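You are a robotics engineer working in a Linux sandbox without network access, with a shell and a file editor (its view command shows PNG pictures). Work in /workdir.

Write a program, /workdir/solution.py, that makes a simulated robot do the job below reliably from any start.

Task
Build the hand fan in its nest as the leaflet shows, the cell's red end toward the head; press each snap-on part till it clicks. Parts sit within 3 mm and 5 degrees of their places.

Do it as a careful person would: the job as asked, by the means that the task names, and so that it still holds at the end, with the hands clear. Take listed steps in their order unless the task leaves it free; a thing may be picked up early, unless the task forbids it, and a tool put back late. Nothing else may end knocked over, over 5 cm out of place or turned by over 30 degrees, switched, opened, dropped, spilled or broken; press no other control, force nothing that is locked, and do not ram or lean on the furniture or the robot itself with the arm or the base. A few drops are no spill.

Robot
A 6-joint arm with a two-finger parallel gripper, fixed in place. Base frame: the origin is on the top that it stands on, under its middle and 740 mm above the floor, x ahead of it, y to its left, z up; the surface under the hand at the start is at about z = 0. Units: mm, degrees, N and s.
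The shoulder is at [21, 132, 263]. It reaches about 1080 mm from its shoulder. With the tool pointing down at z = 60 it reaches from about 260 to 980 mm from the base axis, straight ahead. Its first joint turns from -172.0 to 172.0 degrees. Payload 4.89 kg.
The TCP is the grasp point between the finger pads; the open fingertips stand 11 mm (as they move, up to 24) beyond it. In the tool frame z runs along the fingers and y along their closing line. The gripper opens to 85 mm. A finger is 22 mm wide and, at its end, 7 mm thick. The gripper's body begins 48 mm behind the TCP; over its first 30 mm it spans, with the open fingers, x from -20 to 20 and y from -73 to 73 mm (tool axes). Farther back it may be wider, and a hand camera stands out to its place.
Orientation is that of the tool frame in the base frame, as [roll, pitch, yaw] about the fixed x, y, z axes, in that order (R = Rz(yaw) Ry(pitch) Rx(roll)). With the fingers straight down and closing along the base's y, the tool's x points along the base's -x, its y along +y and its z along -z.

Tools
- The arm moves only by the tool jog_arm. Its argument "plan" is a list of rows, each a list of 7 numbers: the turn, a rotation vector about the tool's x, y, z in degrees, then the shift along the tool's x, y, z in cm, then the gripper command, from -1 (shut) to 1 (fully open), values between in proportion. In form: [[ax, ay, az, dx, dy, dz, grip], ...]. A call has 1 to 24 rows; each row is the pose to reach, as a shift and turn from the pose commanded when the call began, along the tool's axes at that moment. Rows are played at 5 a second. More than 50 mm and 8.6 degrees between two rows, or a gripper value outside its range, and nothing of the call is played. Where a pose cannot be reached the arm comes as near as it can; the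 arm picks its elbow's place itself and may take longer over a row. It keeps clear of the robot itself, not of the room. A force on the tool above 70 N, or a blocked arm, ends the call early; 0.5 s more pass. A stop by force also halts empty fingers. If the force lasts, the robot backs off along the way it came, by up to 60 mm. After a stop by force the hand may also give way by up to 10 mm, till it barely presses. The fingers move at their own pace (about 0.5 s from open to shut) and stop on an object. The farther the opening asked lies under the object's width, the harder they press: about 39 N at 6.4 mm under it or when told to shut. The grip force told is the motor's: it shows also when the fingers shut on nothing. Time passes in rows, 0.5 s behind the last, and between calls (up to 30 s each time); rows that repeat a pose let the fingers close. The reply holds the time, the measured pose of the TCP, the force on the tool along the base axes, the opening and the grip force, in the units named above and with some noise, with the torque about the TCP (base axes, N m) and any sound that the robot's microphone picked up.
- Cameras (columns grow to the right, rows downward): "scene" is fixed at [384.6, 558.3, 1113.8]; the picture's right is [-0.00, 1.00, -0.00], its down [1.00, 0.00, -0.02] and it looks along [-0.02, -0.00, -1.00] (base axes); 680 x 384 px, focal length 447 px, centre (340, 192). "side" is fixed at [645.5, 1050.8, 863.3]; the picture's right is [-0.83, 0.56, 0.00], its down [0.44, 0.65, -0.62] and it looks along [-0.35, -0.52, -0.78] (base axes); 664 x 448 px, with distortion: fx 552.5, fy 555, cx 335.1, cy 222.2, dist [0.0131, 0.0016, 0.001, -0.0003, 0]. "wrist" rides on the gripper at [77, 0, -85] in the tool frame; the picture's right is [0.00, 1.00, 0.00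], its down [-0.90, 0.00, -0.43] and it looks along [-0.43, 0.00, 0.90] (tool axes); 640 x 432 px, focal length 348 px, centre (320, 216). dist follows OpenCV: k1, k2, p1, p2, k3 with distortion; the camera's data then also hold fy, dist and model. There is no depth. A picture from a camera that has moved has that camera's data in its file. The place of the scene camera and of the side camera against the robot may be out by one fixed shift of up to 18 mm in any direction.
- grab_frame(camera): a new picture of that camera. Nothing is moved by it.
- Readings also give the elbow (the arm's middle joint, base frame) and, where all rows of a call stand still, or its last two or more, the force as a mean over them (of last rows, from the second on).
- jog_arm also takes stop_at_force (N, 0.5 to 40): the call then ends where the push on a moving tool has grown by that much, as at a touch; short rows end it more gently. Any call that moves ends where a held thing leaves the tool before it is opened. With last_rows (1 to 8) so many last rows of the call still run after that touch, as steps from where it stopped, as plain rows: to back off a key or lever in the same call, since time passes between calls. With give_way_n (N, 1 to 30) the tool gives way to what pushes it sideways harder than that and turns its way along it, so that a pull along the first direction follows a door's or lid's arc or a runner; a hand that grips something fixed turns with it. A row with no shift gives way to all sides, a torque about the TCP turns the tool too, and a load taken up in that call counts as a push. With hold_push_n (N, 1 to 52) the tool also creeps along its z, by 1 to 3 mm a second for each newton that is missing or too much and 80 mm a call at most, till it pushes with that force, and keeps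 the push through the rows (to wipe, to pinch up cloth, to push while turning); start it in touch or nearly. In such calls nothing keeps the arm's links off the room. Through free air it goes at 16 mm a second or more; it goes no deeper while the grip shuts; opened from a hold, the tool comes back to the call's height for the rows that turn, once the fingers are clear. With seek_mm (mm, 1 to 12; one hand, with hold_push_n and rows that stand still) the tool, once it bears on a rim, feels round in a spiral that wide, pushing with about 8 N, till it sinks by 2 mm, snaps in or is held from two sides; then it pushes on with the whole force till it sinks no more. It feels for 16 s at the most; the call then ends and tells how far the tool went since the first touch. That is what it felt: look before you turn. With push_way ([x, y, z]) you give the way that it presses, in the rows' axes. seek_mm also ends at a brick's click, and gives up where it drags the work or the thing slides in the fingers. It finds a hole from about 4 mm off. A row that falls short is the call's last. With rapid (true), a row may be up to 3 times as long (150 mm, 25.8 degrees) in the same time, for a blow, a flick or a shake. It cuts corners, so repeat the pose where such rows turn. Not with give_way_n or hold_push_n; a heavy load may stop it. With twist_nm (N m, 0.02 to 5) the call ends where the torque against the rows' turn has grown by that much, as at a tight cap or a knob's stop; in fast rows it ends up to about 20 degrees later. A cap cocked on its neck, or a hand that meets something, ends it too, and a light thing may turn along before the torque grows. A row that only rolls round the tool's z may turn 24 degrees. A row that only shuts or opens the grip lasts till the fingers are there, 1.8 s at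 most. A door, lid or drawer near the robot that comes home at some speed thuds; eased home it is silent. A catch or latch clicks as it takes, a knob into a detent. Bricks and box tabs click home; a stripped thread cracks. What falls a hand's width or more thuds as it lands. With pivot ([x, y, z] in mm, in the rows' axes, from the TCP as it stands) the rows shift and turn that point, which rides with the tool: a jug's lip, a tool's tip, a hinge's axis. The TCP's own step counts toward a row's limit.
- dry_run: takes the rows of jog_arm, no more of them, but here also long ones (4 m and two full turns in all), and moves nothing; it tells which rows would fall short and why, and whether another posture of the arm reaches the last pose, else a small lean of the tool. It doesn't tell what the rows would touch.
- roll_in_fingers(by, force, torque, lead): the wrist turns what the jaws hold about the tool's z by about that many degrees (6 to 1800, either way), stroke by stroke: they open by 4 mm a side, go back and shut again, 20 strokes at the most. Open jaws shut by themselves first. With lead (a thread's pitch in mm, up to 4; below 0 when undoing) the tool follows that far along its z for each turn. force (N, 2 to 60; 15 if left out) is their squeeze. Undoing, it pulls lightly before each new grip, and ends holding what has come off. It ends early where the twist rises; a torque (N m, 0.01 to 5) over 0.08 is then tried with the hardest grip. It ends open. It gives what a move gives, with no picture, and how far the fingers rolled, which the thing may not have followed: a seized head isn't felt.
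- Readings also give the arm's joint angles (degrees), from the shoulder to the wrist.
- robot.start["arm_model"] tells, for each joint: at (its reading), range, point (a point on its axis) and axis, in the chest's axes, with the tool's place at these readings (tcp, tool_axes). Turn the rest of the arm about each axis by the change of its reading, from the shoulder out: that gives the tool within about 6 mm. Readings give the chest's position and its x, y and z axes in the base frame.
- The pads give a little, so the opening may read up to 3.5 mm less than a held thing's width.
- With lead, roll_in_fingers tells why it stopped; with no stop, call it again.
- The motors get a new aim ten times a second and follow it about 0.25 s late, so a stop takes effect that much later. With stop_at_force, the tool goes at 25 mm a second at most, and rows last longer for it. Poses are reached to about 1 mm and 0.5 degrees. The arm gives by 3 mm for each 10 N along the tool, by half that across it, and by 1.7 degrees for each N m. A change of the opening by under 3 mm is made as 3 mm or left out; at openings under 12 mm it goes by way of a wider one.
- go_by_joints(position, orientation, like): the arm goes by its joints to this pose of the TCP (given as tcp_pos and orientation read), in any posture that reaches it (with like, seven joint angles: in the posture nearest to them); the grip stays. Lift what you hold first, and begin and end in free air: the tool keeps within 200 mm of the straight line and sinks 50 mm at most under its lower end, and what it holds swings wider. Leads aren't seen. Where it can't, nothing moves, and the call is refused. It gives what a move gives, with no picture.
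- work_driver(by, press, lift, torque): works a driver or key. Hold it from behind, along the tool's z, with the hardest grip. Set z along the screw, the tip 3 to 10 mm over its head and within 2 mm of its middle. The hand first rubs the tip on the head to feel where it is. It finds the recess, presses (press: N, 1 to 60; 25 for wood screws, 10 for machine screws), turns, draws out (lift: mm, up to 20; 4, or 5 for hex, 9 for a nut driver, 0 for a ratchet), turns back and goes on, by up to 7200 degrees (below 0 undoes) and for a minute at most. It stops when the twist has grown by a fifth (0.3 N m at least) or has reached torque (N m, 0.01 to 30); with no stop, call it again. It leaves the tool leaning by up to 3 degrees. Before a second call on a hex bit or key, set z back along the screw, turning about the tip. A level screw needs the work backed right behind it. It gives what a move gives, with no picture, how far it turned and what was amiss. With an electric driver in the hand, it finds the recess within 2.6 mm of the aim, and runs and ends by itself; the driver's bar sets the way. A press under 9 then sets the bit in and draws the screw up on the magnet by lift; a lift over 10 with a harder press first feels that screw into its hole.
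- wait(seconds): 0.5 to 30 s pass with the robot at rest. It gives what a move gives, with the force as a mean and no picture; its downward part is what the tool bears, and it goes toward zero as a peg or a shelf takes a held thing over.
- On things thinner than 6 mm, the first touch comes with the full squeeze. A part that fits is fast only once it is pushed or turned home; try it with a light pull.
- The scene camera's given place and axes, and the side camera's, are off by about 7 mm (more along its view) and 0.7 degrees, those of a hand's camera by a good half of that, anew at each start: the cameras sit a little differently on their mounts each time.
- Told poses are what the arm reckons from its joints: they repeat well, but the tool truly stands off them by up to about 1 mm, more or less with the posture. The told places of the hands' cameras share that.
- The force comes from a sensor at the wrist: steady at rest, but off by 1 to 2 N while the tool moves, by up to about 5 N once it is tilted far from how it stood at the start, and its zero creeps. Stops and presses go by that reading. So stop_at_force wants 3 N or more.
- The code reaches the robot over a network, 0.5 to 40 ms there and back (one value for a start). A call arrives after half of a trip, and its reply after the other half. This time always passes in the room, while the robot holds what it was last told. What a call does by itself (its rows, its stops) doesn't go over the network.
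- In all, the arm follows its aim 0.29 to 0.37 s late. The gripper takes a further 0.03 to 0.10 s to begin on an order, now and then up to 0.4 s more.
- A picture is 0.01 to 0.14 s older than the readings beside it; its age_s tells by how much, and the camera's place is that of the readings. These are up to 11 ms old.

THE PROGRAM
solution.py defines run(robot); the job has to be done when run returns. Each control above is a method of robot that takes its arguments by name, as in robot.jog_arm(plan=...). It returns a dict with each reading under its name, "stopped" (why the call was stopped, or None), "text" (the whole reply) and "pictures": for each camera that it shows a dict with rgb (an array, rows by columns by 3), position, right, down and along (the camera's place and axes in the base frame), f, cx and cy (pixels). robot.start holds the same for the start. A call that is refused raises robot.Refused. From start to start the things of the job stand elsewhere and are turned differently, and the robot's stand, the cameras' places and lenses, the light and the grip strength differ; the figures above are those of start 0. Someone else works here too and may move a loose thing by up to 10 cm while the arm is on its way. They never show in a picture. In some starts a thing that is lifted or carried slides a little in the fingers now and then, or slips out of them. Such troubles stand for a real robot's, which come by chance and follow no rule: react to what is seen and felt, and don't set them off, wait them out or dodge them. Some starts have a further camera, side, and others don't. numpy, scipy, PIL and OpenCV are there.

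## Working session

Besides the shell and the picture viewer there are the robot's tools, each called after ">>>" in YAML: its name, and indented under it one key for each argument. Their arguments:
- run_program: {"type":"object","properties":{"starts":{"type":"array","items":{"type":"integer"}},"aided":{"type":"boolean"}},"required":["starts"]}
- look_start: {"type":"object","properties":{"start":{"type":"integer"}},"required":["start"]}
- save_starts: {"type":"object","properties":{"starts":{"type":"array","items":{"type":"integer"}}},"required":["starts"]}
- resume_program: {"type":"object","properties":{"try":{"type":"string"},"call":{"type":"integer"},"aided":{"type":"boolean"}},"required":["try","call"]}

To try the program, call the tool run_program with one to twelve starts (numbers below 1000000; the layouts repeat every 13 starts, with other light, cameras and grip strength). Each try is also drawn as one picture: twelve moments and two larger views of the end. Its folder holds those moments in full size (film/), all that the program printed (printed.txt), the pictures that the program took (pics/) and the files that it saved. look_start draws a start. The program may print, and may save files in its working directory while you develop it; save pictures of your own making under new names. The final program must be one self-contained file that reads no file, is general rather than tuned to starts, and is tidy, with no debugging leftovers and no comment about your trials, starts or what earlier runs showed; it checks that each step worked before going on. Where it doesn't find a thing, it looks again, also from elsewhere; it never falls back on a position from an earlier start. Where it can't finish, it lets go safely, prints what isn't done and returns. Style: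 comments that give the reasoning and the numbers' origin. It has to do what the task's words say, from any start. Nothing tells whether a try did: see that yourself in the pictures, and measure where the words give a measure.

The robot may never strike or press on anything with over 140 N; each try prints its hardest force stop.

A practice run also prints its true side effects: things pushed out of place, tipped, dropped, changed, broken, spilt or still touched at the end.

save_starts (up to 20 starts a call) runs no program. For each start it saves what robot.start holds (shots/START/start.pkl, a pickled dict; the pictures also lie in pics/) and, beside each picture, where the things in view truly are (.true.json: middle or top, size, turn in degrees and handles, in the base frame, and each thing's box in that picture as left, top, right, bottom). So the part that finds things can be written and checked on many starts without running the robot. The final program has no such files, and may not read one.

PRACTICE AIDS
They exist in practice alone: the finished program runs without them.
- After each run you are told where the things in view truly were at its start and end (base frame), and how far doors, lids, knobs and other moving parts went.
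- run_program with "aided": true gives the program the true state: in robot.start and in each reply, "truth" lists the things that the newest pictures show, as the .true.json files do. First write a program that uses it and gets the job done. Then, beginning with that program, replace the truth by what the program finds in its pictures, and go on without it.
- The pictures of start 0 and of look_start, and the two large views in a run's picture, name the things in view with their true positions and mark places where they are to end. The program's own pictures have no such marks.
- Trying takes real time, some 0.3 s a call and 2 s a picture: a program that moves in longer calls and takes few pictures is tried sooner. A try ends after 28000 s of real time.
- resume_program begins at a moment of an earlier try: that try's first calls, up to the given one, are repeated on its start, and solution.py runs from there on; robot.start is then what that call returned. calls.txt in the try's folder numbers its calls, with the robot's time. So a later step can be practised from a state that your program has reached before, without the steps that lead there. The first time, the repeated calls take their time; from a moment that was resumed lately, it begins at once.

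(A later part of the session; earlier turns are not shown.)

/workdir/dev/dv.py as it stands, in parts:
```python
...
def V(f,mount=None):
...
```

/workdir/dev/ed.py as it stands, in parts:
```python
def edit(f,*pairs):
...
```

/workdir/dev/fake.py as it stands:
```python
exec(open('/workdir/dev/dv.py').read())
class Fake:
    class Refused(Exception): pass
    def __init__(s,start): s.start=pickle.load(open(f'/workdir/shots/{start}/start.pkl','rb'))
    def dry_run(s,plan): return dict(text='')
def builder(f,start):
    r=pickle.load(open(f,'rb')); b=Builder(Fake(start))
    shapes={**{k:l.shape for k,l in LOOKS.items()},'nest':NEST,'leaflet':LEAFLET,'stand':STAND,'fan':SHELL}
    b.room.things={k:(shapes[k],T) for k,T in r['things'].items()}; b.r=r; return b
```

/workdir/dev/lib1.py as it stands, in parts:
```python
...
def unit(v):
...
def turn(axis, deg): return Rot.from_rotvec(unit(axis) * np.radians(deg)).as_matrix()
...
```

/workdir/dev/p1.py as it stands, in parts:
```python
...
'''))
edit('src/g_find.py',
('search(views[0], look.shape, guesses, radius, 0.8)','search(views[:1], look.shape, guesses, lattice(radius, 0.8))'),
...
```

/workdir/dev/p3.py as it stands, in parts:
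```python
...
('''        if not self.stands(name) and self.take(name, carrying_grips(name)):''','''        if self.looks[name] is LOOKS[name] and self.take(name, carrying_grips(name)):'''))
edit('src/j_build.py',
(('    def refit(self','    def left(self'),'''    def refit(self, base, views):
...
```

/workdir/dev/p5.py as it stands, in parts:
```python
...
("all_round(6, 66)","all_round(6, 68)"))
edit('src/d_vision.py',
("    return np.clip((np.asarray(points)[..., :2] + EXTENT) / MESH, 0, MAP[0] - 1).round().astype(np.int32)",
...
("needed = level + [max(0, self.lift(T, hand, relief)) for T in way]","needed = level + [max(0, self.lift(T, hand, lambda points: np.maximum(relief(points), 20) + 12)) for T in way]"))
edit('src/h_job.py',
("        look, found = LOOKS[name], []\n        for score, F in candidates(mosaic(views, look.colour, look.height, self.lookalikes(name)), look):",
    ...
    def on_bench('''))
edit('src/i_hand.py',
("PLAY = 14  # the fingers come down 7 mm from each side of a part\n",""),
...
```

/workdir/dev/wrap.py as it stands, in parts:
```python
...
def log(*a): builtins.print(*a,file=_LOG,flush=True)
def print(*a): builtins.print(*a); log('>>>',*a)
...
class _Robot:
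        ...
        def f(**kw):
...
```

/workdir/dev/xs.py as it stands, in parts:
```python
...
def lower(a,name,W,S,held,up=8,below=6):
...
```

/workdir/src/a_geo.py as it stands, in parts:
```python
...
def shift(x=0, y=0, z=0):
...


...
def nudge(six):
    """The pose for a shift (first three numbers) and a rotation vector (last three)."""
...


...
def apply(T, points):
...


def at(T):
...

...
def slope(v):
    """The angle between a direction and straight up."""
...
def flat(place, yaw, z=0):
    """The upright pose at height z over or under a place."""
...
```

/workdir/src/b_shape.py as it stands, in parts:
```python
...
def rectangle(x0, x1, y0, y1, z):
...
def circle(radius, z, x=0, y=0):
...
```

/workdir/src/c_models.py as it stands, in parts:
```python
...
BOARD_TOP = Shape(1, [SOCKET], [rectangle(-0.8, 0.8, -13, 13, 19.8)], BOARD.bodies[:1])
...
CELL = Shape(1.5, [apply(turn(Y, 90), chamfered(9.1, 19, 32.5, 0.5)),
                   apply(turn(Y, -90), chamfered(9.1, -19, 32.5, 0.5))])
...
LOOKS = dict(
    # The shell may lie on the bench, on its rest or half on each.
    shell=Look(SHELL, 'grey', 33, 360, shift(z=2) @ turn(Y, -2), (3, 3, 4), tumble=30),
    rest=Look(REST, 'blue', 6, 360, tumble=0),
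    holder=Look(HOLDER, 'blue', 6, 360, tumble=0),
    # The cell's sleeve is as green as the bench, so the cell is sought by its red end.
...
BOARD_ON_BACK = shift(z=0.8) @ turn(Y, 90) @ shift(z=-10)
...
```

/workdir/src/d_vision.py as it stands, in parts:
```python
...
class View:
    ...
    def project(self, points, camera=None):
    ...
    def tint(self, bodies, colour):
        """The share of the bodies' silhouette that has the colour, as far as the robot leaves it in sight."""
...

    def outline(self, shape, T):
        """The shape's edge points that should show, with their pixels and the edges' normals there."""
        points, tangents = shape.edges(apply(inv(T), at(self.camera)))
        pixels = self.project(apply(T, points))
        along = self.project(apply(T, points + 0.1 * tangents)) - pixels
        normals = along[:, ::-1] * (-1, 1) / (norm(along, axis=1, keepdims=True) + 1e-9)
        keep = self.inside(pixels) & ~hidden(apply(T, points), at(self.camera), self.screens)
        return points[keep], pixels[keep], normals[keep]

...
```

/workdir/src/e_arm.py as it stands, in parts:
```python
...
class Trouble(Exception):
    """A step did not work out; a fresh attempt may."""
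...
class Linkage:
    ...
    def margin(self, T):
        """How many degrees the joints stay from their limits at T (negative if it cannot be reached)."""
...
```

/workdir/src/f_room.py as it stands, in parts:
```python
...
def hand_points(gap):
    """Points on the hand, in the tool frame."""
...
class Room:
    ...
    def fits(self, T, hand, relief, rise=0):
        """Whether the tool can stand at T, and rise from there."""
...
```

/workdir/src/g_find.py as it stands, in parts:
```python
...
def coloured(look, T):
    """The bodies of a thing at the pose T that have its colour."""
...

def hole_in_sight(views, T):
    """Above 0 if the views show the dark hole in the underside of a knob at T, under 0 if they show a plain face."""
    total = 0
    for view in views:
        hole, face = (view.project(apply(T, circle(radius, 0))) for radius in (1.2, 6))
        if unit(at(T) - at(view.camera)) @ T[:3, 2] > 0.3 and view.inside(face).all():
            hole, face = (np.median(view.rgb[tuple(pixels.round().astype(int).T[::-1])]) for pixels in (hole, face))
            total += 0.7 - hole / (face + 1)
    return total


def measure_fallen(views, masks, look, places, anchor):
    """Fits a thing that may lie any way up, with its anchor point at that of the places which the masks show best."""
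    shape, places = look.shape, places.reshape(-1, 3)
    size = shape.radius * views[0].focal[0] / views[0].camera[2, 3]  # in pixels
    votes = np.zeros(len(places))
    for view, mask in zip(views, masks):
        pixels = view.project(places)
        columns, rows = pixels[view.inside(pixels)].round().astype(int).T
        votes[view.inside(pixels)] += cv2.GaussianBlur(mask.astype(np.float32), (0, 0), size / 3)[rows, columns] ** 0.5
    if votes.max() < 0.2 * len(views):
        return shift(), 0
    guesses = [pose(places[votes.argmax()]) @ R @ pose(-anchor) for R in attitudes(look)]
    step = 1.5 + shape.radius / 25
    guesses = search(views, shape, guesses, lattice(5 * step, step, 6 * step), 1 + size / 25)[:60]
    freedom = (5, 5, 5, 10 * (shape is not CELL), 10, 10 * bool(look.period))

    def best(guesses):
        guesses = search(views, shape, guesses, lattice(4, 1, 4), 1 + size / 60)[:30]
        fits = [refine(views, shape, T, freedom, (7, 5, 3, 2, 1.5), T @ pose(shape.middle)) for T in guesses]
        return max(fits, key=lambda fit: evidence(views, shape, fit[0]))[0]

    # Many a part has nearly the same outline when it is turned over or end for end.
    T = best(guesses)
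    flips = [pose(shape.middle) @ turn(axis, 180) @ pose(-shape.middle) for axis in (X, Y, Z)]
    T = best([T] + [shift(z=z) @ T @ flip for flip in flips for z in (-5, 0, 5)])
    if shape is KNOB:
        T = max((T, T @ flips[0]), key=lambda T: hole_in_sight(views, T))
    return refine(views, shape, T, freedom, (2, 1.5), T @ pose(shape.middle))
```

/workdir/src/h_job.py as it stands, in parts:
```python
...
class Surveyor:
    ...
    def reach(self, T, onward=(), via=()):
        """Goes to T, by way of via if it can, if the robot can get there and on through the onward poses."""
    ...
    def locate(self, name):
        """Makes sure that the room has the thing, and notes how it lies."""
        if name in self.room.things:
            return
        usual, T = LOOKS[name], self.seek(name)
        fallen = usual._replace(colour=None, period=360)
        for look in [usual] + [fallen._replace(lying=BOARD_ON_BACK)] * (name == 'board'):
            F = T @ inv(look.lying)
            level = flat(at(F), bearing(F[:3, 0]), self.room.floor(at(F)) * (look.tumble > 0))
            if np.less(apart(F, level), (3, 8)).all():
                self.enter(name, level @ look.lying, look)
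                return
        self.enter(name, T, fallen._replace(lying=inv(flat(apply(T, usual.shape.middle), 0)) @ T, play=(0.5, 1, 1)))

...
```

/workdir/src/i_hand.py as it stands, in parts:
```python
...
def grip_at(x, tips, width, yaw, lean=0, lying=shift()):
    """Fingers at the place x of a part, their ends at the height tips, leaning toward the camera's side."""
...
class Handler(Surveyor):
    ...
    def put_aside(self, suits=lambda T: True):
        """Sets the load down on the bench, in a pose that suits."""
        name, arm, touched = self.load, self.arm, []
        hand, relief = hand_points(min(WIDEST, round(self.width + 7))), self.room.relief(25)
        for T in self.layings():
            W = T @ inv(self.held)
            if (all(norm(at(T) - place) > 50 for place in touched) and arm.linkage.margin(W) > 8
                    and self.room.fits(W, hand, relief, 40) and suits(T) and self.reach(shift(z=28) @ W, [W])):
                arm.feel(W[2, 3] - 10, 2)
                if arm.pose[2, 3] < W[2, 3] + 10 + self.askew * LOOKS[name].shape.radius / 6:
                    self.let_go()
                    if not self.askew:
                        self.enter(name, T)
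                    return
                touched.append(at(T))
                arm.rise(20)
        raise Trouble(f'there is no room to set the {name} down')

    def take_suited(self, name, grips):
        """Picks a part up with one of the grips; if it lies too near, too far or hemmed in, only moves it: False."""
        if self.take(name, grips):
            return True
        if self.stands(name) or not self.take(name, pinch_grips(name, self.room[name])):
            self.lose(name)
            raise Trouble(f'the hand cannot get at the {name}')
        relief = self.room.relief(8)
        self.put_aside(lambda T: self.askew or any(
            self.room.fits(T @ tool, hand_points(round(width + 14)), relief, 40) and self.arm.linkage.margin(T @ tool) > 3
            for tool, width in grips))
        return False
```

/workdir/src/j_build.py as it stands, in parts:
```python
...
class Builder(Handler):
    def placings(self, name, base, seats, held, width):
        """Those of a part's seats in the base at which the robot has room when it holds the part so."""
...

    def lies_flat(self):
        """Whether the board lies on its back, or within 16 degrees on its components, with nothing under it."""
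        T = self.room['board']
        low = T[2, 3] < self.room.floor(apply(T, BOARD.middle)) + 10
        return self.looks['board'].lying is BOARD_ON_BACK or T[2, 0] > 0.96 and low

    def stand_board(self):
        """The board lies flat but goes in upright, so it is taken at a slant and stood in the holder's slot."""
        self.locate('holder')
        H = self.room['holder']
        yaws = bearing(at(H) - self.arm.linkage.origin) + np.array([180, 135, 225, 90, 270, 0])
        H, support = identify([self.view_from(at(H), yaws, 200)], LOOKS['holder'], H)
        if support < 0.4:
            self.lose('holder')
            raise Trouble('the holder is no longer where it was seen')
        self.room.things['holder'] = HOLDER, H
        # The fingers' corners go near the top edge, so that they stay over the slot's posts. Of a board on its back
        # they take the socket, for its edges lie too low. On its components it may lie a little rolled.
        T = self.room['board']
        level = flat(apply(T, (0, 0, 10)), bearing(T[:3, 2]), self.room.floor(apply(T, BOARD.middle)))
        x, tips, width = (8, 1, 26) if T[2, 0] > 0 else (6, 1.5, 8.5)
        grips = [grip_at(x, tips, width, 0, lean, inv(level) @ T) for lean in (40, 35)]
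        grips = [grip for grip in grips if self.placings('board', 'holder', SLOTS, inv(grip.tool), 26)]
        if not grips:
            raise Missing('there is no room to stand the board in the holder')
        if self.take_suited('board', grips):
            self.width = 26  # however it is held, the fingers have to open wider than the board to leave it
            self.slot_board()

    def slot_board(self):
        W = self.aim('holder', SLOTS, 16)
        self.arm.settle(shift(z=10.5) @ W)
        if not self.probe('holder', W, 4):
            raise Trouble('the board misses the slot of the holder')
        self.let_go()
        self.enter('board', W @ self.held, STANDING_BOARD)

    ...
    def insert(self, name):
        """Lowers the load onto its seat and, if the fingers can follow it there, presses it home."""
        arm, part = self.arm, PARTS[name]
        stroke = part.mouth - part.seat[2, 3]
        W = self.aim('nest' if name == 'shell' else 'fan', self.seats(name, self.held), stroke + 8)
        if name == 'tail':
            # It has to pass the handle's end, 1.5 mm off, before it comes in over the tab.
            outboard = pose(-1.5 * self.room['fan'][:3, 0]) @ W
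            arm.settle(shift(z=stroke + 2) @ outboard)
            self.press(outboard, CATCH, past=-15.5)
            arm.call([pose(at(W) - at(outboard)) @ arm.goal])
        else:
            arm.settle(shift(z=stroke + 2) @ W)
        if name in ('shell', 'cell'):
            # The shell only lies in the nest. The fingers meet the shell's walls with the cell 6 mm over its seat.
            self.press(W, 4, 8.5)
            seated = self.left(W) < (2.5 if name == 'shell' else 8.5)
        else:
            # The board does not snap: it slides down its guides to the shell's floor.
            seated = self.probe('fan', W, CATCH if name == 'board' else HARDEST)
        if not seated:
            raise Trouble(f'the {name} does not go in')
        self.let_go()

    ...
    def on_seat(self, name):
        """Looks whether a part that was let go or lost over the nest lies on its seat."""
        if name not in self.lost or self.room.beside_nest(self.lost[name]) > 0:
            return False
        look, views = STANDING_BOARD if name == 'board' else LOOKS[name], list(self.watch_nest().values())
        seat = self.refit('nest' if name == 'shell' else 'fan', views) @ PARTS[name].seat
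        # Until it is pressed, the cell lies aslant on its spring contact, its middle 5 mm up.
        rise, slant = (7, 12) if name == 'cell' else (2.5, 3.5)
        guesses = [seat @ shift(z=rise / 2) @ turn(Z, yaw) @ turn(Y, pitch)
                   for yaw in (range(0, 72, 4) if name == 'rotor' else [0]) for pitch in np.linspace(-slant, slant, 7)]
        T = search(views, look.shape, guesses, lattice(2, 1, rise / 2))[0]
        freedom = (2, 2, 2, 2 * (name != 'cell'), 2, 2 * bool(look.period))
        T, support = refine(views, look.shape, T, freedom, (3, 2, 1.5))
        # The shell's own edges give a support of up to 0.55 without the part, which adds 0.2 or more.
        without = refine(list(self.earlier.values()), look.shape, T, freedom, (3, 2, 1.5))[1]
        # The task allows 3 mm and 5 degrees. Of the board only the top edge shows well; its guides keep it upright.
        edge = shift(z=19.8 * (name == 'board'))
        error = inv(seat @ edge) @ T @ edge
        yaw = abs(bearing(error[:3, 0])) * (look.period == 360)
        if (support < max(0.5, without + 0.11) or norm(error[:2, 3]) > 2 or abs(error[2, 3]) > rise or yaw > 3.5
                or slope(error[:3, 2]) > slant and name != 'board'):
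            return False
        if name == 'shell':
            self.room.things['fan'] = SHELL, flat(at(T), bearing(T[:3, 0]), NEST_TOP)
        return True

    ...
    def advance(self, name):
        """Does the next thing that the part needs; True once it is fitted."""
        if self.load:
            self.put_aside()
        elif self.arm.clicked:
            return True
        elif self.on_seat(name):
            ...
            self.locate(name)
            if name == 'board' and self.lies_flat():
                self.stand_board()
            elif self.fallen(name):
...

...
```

```bash
cd /workdir && cat > /tmp/e.py <<'E'
exec(open('/workdir/dev/ed.py').read())
edit('src/d_vision.py',
 ("    def outline(self, shape, T):",'''    def brightness(self, points):
        """How bright the picture is at the points; 1 is where its brightest twentieth begins."""
        columns, rows = np.clip(self.project(points).round(), 0, self.size - 1).astype(int).T
        return (np.median(self.rgb[rows, columns]) + 1) / np.percentile(self.rgb, 95)

    def outline(self, shape, T):'''))
edit('src/g_find.py',
 (("def hole_in_sight(","def measure_fallen("),'''def hole_in_sight(views, T):
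    """Above 0 if the views show the dark hole in the underside of a knob at T, under 0 if they show a plain face."""
    hole, face = (apply(T, circle(radius, 0)) for radius in (1.2, 6))
    return sum(0.7 - view.brightness(hole) / view.brightness(face)
               for view in views if unit(at(T) - at(view.camera)) @ T[:3, 2] > 0.3)


def right_way_round(name, views, T):
    """Whether the cell's red end or the board's white socket is where the pose T has it; edges hardly tell that."""
    if name == 'cell':
        return max(view.tint(coloured(LOOKS[name], T), 'red') for view in views) > 0.3
    # The socket's top reads 0.8 or more, the dark components at the board's other end 0.3 or less.
    socket = apply(T, rectangle(-3.2, -2.2, -3, 3, 17.6))
    return name != 'board' or np.median([view.brightness(socket) for view in views]) > 0.5


'''))
edit('src/h_job.py',
 ("""        fallen = usual._replace(colour=None, period=360)
""","""        if name == 'board' and T[2, 0] > 0.98 and T[2, 2] > 0:
            # On its components its two ends look alike, but the top edge is the lower one.
            T = T @ shift(z=9.9) @ turn(X, 180) @ shift(z=-9.9)
        fallen = usual._replace(colour=None, period=360)
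"""))
edit('src/i_hand.py',
 ("and self.room.fits(W, hand, relief, 40) and suits(T) and self.reach(shift(z=28) @ W, [W])):",
  "and self.room.fits(shift(z=3) @ W, hand, relief, 40) and suits(T)\n                    and self.reach(shift(z=28) @ W, [W])):"),
 ("self.room.fits(T @ tool, hand_points(round(width + 14)), relief, 40) and self.arm.linkage.margin(T @ tool) > 3\n            for tool, width in grips))",
  "self.room.fits(shift(z=1) @ T @ tool, hand_points(round(width + 14)), relief, 40)\n            and self.arm.linkage.margin(T @ tool) > 3 for tool, width in grips))"))
edit('src/j_build.py',
 (("    def lies_flat(self):","    def stand_board"),""),
 ("            if name == 'board' and self.lies_flat():\n","            if name == 'board' and (self.looks[name] is LOOKS[name] or self.looks[name].lying is BOARD_ON_BACK):\n"),
 (("        # The fingers' corners go near the top edge","        grips = [grip for grip in grips if self.placings('board'"),
'''        # The fingers' corners go near the top edge, so that they stay over the slot's posts. Of a board on its back
        # they take the socket, for its edges lie too low.
        x, tips, width = (6, 1.5, 8.5) if self.fallen('board') else (8, 1, 26)
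        grips = [grip_at(x, tips, width, 0, lean, self.looks['board'].lying) for lean in (40, 35)]
'''),
 ("                or slope(error[:3, 2]) > slant and name != 'board'):","                or slope(error[:3, 2]) > slant and name != 'board' or not right_way_round(name, views, T)):"),
 ("            raise Trouble('the board misses","            self.askew = True\n            raise Trouble('the board misses"),
 ("            raise Trouble(f'the {name} does not go in')","            self.askew = True  # it may not be held as it was taken to be\n            raise Trouble(f'the {name} does not go in')"))
E
python3 /tmp/e.py; cat > dev/t58.py <<'E'
exec(open('/workdir/dev/fake.py').read())
import re
for R in sorted(glob.glob('/workdir/runs/04[01]_start*')+glob.glob('/workdir/runs/038_start*')):
    fs={int(f.split('/')[-1].split('_')[0]):f for f in glob.glob(f'{R}/*_*.pkl')}
    for l in open(f'{R}/log.txt'):
        m=re.match(r"\s+fit on_seat (BOARD_TOP|CELL) \[(.*?)\] \[(.*?)\] yaw (\S+) tilt \[(.*?)\] .* sup (\S+)",l)
        if not m: continue
        vs=[V(fs[int(x.strip("' "))]) for x in m[2].split(',')]
        T=flat(np.array(m[3].split(),float),float(m[4]),float(m[3].split()[2]))@nudge(np.r_[0,0,0,np.array(m[5].split(),float),0])
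        n=m[1].lower()[:5].strip('_'); print(R[-11:],n,m[6],right_way_round(n,vs,T),n=='cell' and np.array([v.tint(coloured(LOOKS[n],T),'red') for v in vs]))
E
python3 dev/t58.py
```

```text
038_start20 board 0.69 True False
038_start20 cell 0.79 True [0.8  0.88 0.76 0.87]
038_start21 board 0.62 True False
038_start21 cell 0.34 False [0.08 0.12 0.11 0.11]
038_start21 cell 0.80 True [0.76 0.88 0.78 0.92]
040_start28 board 0.65 True False
041_start26 board 0.64 True False
041_start26 cell 0.75 True [0.79 0.83 0.73 0.85]
041_start27 board 0.63 True False
041_start27 cell 0.77 True [0.87 0.78 0.89 0.76]
041_start29 board 0.58 False False
041_start29 cell 0.78 True [0.86 0.81 0.86 0.78]
041_start30 board 0.74 True False
041_start30 cell 0.84 True [0.8  0.88 0.75 0.86]
041_start32 board 0.57 True False
041_start32 cell 0.81 True [0.82 0.87 0.77 0.86]
```

```bash
cd /workdir; wc -l src/*.py; cat mk.sh
```

```text
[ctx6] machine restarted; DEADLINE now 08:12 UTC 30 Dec
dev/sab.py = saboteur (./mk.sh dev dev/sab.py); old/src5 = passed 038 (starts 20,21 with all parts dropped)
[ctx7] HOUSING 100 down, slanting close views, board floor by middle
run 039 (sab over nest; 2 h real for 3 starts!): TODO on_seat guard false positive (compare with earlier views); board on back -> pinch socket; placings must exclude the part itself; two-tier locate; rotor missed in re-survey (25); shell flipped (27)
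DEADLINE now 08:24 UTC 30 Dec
   80 src/a_geo.py
   96 src/b_shape.py
  122 src/c_models.py
  256 src/d_vision.py
  199 src/e_arm.py
  125 src/f_room.py
  164 src/g_find.py
  289 src/h_job.py
  214 src/i_hand.py
  255 src/j_build.py
 1800 total
#!/bin/bash
# mk.sh [dev]  -> solution.py
cd /workdir
if [ "$1" = dev ]; then cat src/[a-z]_*.py dev/wrap.py $2 > solution.py; else cat src/[a-z]_*.py > solution.py; fi
python3 -c "import ast;ast.parse(open('/workdir/solution.py').read())" && wc -l solution.py
```

```bash
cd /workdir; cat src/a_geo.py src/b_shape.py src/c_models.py
```

```text
import collections
import contextlib
import copy
import functools
import itertools

import cv2
import numpy as np
from scipy.spatial import ConvexHull
from scipy.spatial.transform import Rotation

# ---------------------------------------------------------------- geometry
# Poses are 4 x 4 matrices; lengths are in mm and angles in degrees.

X, Y, Z = np.eye(3)
inv = np.linalg.inv
norm = np.linalg.norm


def unit(v):
    return np.asarray(v, float) / norm(v)


def pose(place=(0, 0, 0), axes=np.eye(3)):
    T = np.eye(4)
    T[:3, :3], T[:3, 3] = axes, place
    return T


def shift(x=0, y=0, z=0):
    return pose((x, y, z))


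def turn(axis, degrees):
    return pose(axes=Rotation.from_rotvec(unit(axis) * degrees, degrees=True).as_matrix())


def nudge(six):
    """The pose for a shift (first three numbers) and a rotation vector (last three)."""
    return pose(six[:3], Rotation.from_rotvec(six[3:], degrees=True).as_matrix())


def six_of(T):
    return np.r_[T[:3, 3], Rotation.from_matrix(T[:3, :3]).as_rotvec(degrees=True)]


def apply(T, points):
    return np.asarray(points, float) @ T[:3, :3].T + T[:3, 3]


def at(T):
    return T[:3, 3].copy()


def heading(degrees):
    return np.array([np.cos(np.radians(degrees)), np.sin(np.radians(degrees)), 0])


def bearing(v):
    return np.degrees(np.arctan2(v[1], v[0]))


def slope(v):
    """The angle between a direction and straight up."""
    return np.degrees(np.arctan2(norm(v[:2]), v[2]))


def flat(place, yaw, z=0):
    """The upright pose at height z over or under a place."""
    return shift(place[0], place[1], z) @ turn(Z, yaw)


def apart(A, B):
    """Distance and angle between two poses."""
    six = six_of(inv(A) @ B)
    return norm(six[:3]), norm(six[3:])


DOWN = turn(X, 180)  # fingers straight down, closing along y, the camera on the +x side


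# ---------------------------------------------------------------- shapes

def rectangle(x0, x1, y0, y1, z):
    return np.array([(x0, y0, z), (x1, y0, z), (x1, y1, z), (x0, y1, z)], float)


def box(x0, x1, y0, y1, z0, z1):
    return np.vstack([rectangle(x0, x1, y0, y1, z0), rectangle(x0, x1, y0, y1, z1)])


def circle(radius, z, x=0, y=0):
    sides = int(np.clip(3 * radius, 12, 64))
    # Widened so that the middles of the sides, where edges are sampled, lie on the circle.
    radius = radius / np.cos(np.pi / sides)
    return np.array([radius * heading(360 * k / sides) + (x, y, z) for k in range(sides)])


def cylinder(radius, z0, z1, x=0, y=0):
    return np.vstack([circle(radius, z0, x, y), circle(radius, z1, x, y)])


def faces(corners):
    """The planes that bound the convex hull of the corners."""
    return np.unique(ConvexHull(corners).equations.round(5), axis=0)


def hidden(points, eye, solids):
    """Which points lie in, or seen from the eye behind, one of the convex solids."""
    result = np.zeros(len(points), bool)
    for planes in solids:
        # Each solid is shrunk by 0.15 mm so that it does not hide its own edges.
        a = points @ planes[:, :3].T + planes[:, 3] + 0.15
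        b = planes[:, :3] @ eye + planes[:, 3] + 0.15
        crossing = a / np.where(a == b, 1e-9, a - b)
        enters = np.where(a > 0, np.where(b < a, crossing, 9), 0).max(1)
        leaves = np.where((b > 0) & (b > a), crossing, 1).min(1)
        result |= enters < leaves
    return result


class Shape:
    """A thing's edges, sampled at a spacing, and the room that it takes.

    solids are convex pieces, given by their corners, whose edges show; marks and undersides are loops of edges on
    faces that look up and down; screens only hide edges. The room is that of the solids and screens, or the bulk.
    """

    def __init__(self, spacing, solids=(), marks=(), screens=(), undersides=(), bulk=()):
        samples = []

        def edge(a, b, left, right, sharp):
            count = max(1, round(norm(b - a) / spacing))
            for k in range(count):
                samples.append([*(a + (b - a) * (k + 0.5) / count), *unit(b - a), *left, *right, sharp])

        for corners in solids:
            hull = ConvexHull(corners)
            normals = hull.equations[:, :3]
            for i, j in ((i, j) for i, row in enumerate(hull.neighbors) for j in row if i < j):
                if normals[i] @ normals[j] < 0.99999:
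                    a, b = corners[np.intersect1d(hull.simplices[i], hull.simplices[j])]
                    # Two faces that both show differ enough in shade only at a bend of over 50 degrees.
                    edge(a, b, normals[i], normals[j], normals[i] @ normals[j] < 0.64)
        for loops, normal in ((marks, Z), (undersides, -Z)):
            for a, b in (side for loop in loops for side in zip(loop, np.roll(loop, -1, axis=0))):
                edge(a, b, normal, normal, True)
        self.samples = np.array(samples)
        self.solids = [faces(corners) for corners in (*solids, *screens)]
        self.bodies = list(bulk) or [*solids, *screens]
        self.corners = np.vstack(self.bodies)
        self.middle = (self.corners.min(0) + self.corners.max(0)) / 2
        self.radius = norm(self.corners - self.middle, axis=1).max()

    def placed(self, T):
        return [apply(T, body) for body in self.bodies]

    def plus(self, other, T):
        """This shape with another fixed to it at the pose T."""
        both = copy.copy(self)
        points, *directions, sharp = np.split(other.samples, [3, 6, 9, 12], axis=1)
        moved = np.hstack([apply(T, points), *(d @ T[:3, :3].T for d in directions), sharp])
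        both.samples = np.vstack([self.samples, moved])
        both.solids = self.solids + [planes @ inv(T) for planes in other.solids]
        both.bodies = self.bodies + other.placed(T)
        both.corners = np.vstack(both.bodies)
        return both

    def edges(self, eye):
        """Points and directions of the edges that show from the eye (in the shape's frame)."""
        points, tangents, left, right, sharp = np.split(self.samples, [3, 6, 9, 12], axis=1)
        first, second = (((eye - points) * n).sum(1) > 0 for n in (left, right))
        shows = (first != second) | (first & (sharp[:, 0] > 0))
        shows[shows] = ~hidden(points[shows], eye, self.solids)
        return points[shows], tangents[shows]


# ---------------------------------------------------------------- the things
# Sizes were measured in calibrated pictures. Unless noted, a thing's origin is the middle of its
# underside, z is up, and x points toward the fan's head once the thing is fitted.

def extruded(x0, x1, profile):
    """A bar along x whose cross-section is the (y, z) profile and its mirror image."""
    return np.array([(x, sign * y, z) for x in (x0, x1) for sign in (1, -1) for y, z in profile])


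def chamfered(radius, z0, z1, chamfer, x=0):
    return np.vstack([cylinder(radius, z0, z1 - chamfer, x), circle(radius - chamfer, z1, x)])


# The robot's own slab, pedestal and pole, in the base frame.
STAND = Shape(50, [box(-110, 150, -215, 130, 68, 104), cylinder(100, 0, 68, 30)])
POLE = cylinder(30, 104, 700, -70, -170)
# Nest: origin on the bench under the ring's centre.
NEST_TOP = 12.2
NEST_PIECES = [box(-185, 59.8, -64.7, 64.7, 0, NEST_TOP), cylinder(50, NEST_TOP, 22.2),
               box(-67, -53, -18.3, 18.3, NEST_TOP, 23)]
NEST = Shape(3, NEST_PIECES, bulk=NEST_PIECES + [box(-135, -122, 18 * s, 28 * s, 0, 33) for s in (1, -1)])
# Leaflet: origin at the middle of its front foot; it leans back, toward +x, by 35 degrees.
LEAFLET = Shape(6, marks=[np.array([(0, -210, 1), (0, 210, 1), (185, 210, 265), (185, -210, 265)])],
                bulk=[box(0.7 * (z - 12), 193, -210, 210, 0, z) for z in range(12, 277, 12)])
REST = Shape(3, [box(-101, 101, -52, 52, 0, 6), box(-76, -64, -22, 22, 6, 16.5)])
# Shell: origin under the head's centre. Its rim and the top of its handle are what shows well.
BOWL = [np.array([r * heading(a + side) + z * Z for side in (0, 15) for r, z in ((37, 8), (41, 8), (41, 43), (46, 43))])
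        for a in range(0, 360, 15)] + [cylinder(37, 0, 8.5)]
TROUGH = [box(-135, -44, -18.1, 18.1, 11, 15), box(-140, -133, -18.1, 18.1, 11, 26),
          *(box(-135, -44, 16.3 * s, 18.1 * s, 11, 26) for s in (1, -1))]
SHELL = Shape(2, [np.vstack([circle(46.1, 42.6), circle(46, 37.4)])],
              [circle(40.9, 43.4), rectangle(-135.3, -47, -18.1, 18.1, 26.1), rectangle(-133.2, -47, -16.3, 16.3, 26.1)],
              [cylinder(44, 14, 41.9)], bulk=BOWL + TROUGH)
MOTOR = Shape(1, [np.vstack([circle(11.6, 0), circle(11.95, 15.8)]), cylinder(1, 17, 24)], [circle(3.15, 16.7)])
BLADE = np.array([(-2.3, 10.9, 8.9), (-8, 18.5, 9), (-11.6, 23.7, 9), (-12.4, 27.8, 9), (-11.3, 32.3, 9),
                  (-6.9, 33.4, 7.7), (0, 34.3, 5.4), (7.6, 33, 3.3), (12.2, 27.7, 2.6), (13.6, 20.7, 2.6),
                  (11.4, 14.8, 2.6), (7, 8.4, 2.2)])
BLADES, HUB = [apply(turn(Z, 72 * k), BLADE) for k in range(5)], chamfered(10.9, 0, 17.5, 0.9)
ROTOR = Shape(1.5, [], BLADES + [circle(10, 17.5)], [HUB], BLADES + [circle(10.9, 0)], [HUB, cylinder(34.5, 2, 9.2)])
# Board: upright, its chamfered edge down and its components toward -x.
SOCKET = box(-4, -0.8, -4.25, 4.25, 11.2, 17.6)
BOARD = Shape(1, [extruded(-0.8, 0.8, [(12, 0), (13, 1), (13, 19.8)]), SOCKET], screens=[box(-5, -0.8, -8, 8, 2, 8)])
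# Of a board that stands in a slot, only the top edge and the socket under it show clearly.
BOARD_TOP = Shape(1, [SOCKET], [rectangle(-0.8, 0.8, -13, 13, 19.8)], BOARD.bodies[:1])
# Cell: origin at its centre, the red end toward +x.
CELL = Shape(1.5, [apply(turn(Y, 90), chamfered(9.1, 19, 32.5, 0.5)),
                   apply(turn(Y, -90), chamfered(9.1, -19, 32.5, 0.5))])
COVER = Shape(1.5, [extruded(-44.4, 44.4, [(18.1, 3.4), (18.1, 9), (16, 12.8), (11.3, 14.8)]),
                    chamfered(3, 14.8, 20.5, 0.6, 20.1)], [circle(0.9, 14.8, 2.1, y) for y in (-5, 0, 5)],
              undersides=[rectangle(-42.7, 44.4, -15.5, 15.5, 1)])
KNOB = Shape(1, [cylinder(8.1, 0, 9.3)], undersides=[circle(3.4, 0)])
# Tail loop: origin under the slotted face.
TAIL = Shape(1.2, [extruded(-10.1, 0, [(17, 0), (17, 19.9), (11.7, 24.3)]), box(-23.5, -18.4, -16.6, 16.6, 0, 8),
                   *(box(-18.4, -10.1, 13.6 * s, 16.6 * s, 0, 8) for s in (1, -1)), box(-0.1, 0, -3.3, 3.3, 0, 14)])
GUARD = Shape(2, [cylinder(40.2, 0.9, 3.9)], [circle(36.9, 3.9), circle(15.3, 3.7), circle(11, 12.9)],
              [chamfered(12, 3.7, 12.9, 1)], [circle(36.9, 0.9), circle(15.3, 0.9)])
CAP = Shape(1.2, [cylinder(16.1, 0, 10.3)], undersides=[circle(12.3, 0)])
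# Cell holder: its slot for the board runs along x through two pairs of posts; four more posts keep the cell.
HOLDER = Shape(1.5, [box(-50, 50, -40, 40, 0, 6.2)]
               + [box(x, x + 5.3, 1.1 * s, 4 * s, 6.2, 14.3) for x in (-42, -15.2) for s in (1, -1)],
               screens=[box(x, x + 2.5, 21 * s, 27.5 * s, 6.2, 14.3) for x in (11, 32) for s in (1, -1)])
SLOTS = [shift(-26, 0, 6.2) @ turn(Z, side) for side in (90, -90)]

# How the loose things lie about: their colour and the height at which most of it shows, the turn after which they
# look the same (0: any), their pose over a level frame, how far they may be off it in height, roll and pitch, the
# piece that has the colour, if not all of it has, and how far they can tip over when they fall.
Look = collections.namedtuple('Look', 'shape colour height period lying play patch tumble',
                              defaults=(shift(), (0.15, 0, 0), None, 180))
LOOKS = dict(
    # The shell may lie on the bench, on its rest or half on each.
    shell=Look(SHELL, 'grey', 33, 360, shift(z=2) @ turn(Y, -2), (3, 3, 4), tumble=30),
    rest=Look(REST, 'blue', 6, 360, tumble=0),
    holder=Look(HOLDER, 'blue', 6, 360, tumble=0),
    # The cell's sleeve is as green as the bench, so the cell is sought by its red end.
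    cell=Look(CELL, 'red', 18, 360, shift(-25.75, 0, 9.2), patch=CELL.bodies[0]),
    rotor=Look(ROTOR, 'blue', 7, 72),
    knob=Look(KNOB, 'blue', 6, 0),
    guard=Look(GUARD, 'grey', 4, 0),
    cover=Look(COVER, 'grey', 10, 360),
    cap=Look(CAP, 'grey', 6, 0),
    motor=Look(MOTOR, 'grey', 10, 0),
    tail=Look(TAIL, 'grey', 12, 360),
    # The board lies on its components, its top edge toward +x.
    board=Look(BOARD, 'green', 6, 360, shift(z=5.4) @ turn(Y, 4.5) @ turn(Z, 180) @ turn(Y, -90) @ shift(z=-10)))
BOARD_ON_BACK = shift(z=0.8) @ turn(Y, 90) @ shift(z=-10)
STANDING_BOARD = Look(BOARD_TOP, 'grey', 18, 360, patch=rectangle(-4, -0.8, -4.25, 4.25, 17.6))

# The parts in the leaflet's order. x, tips: where on the part the fingertips go, so that they stay clear of the
# shell; width: what the pads hold there; top: the height of the face to press on; seat: the part's pose in the
# shell (the shell's in the nest); mouth: its height there where it first comes near anything on the way down.
Part = collections.namedtuple('Part', 'x tips width top seat mouth')
PARTS = dict(
    shell=Part(-85, 13, 36.2, None, shift(0, 0, NEST_TOP), 24),
    motor=Part(0, 7, 23.9, 16, shift(0, 0, 4.5), 11),
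    rotor=Part(0, 9.5, 21.6, 17.5, shift(0, 0, 21), 32),
    board=Part(-5, 13.5, 26, None, shift(-53.9, 0, 12.9), 26),
    cell=Part(0, -2, 18.2, 9.1, shift(-96.5, 0, 21.5), 33),
    cover=Part(0, 3.5, 36.2, 14.8, shift(-90.9, 0, 22.3), 31),
    knob=Part(0, 2.5, 15.8, 9.3, shift(-70.8, 0, 36.4), 43),
    tail=Part(-12, 4, 34.4, 24.3, shift(-135.8, 0, 11), 37),
    guard=Part(0, 5.5, 24, 12.9, shift(0, 0, 39.1), 44),
    cap=Part(0, 2.5, 31.8, 10.3, shift(0, 0, 42.1), 52))


def all_round(z, width):
    return [(shift(z=z) @ turn(Z, yaw), width) for yaw in range(0, 180, 15)]


# Where a part can be pinched, however it lies: poses whose y axis runs from pad to pad, and the width there.
PINCHES = dict(
    shell=[(shift(x, 0, 20), 36.2) for x in (-85, -70, -105)],
    motor=all_round(8, 23.9) + all_round(13, 23.9),
    rotor=all_round(14, 21.6) + all_round(6, 68),
    board=[(shift(z=z), 26) for z in (10, 4, 16)] + [(shift(0, y, 10) @ turn(X, 90), 19.8) for y in (0, -8, 8)]
    + [(shift(-3.4, 0, 14.4), 8.5), (shift(-3.4, 0, 9.8) @ turn(X, 90), 15.6)],
    cell=[(shift(x) @ turn(X, roll), 18.2) for x in (0, -15, 15) for roll in (0, 20, -20)],
    cover=[(shift(x, 0, 7), 36.2) for x in (0, -25, 30)] + [(shift(-10, 0, 7.4) @ turn(X, 90), 14.8)],
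    knob=all_round(4.7, 15.8),
    tail=[(shift(-5, 0, 10), 34.4), (shift(-17, 0, 4), 33.2), (shift(-11.75, 0, 4) @ turn(Z, 90), 23.5)],
    guard=all_round(9, 24) + all_round(2.4, 80.4),
    cap=all_round(5.2, 31.8))
```

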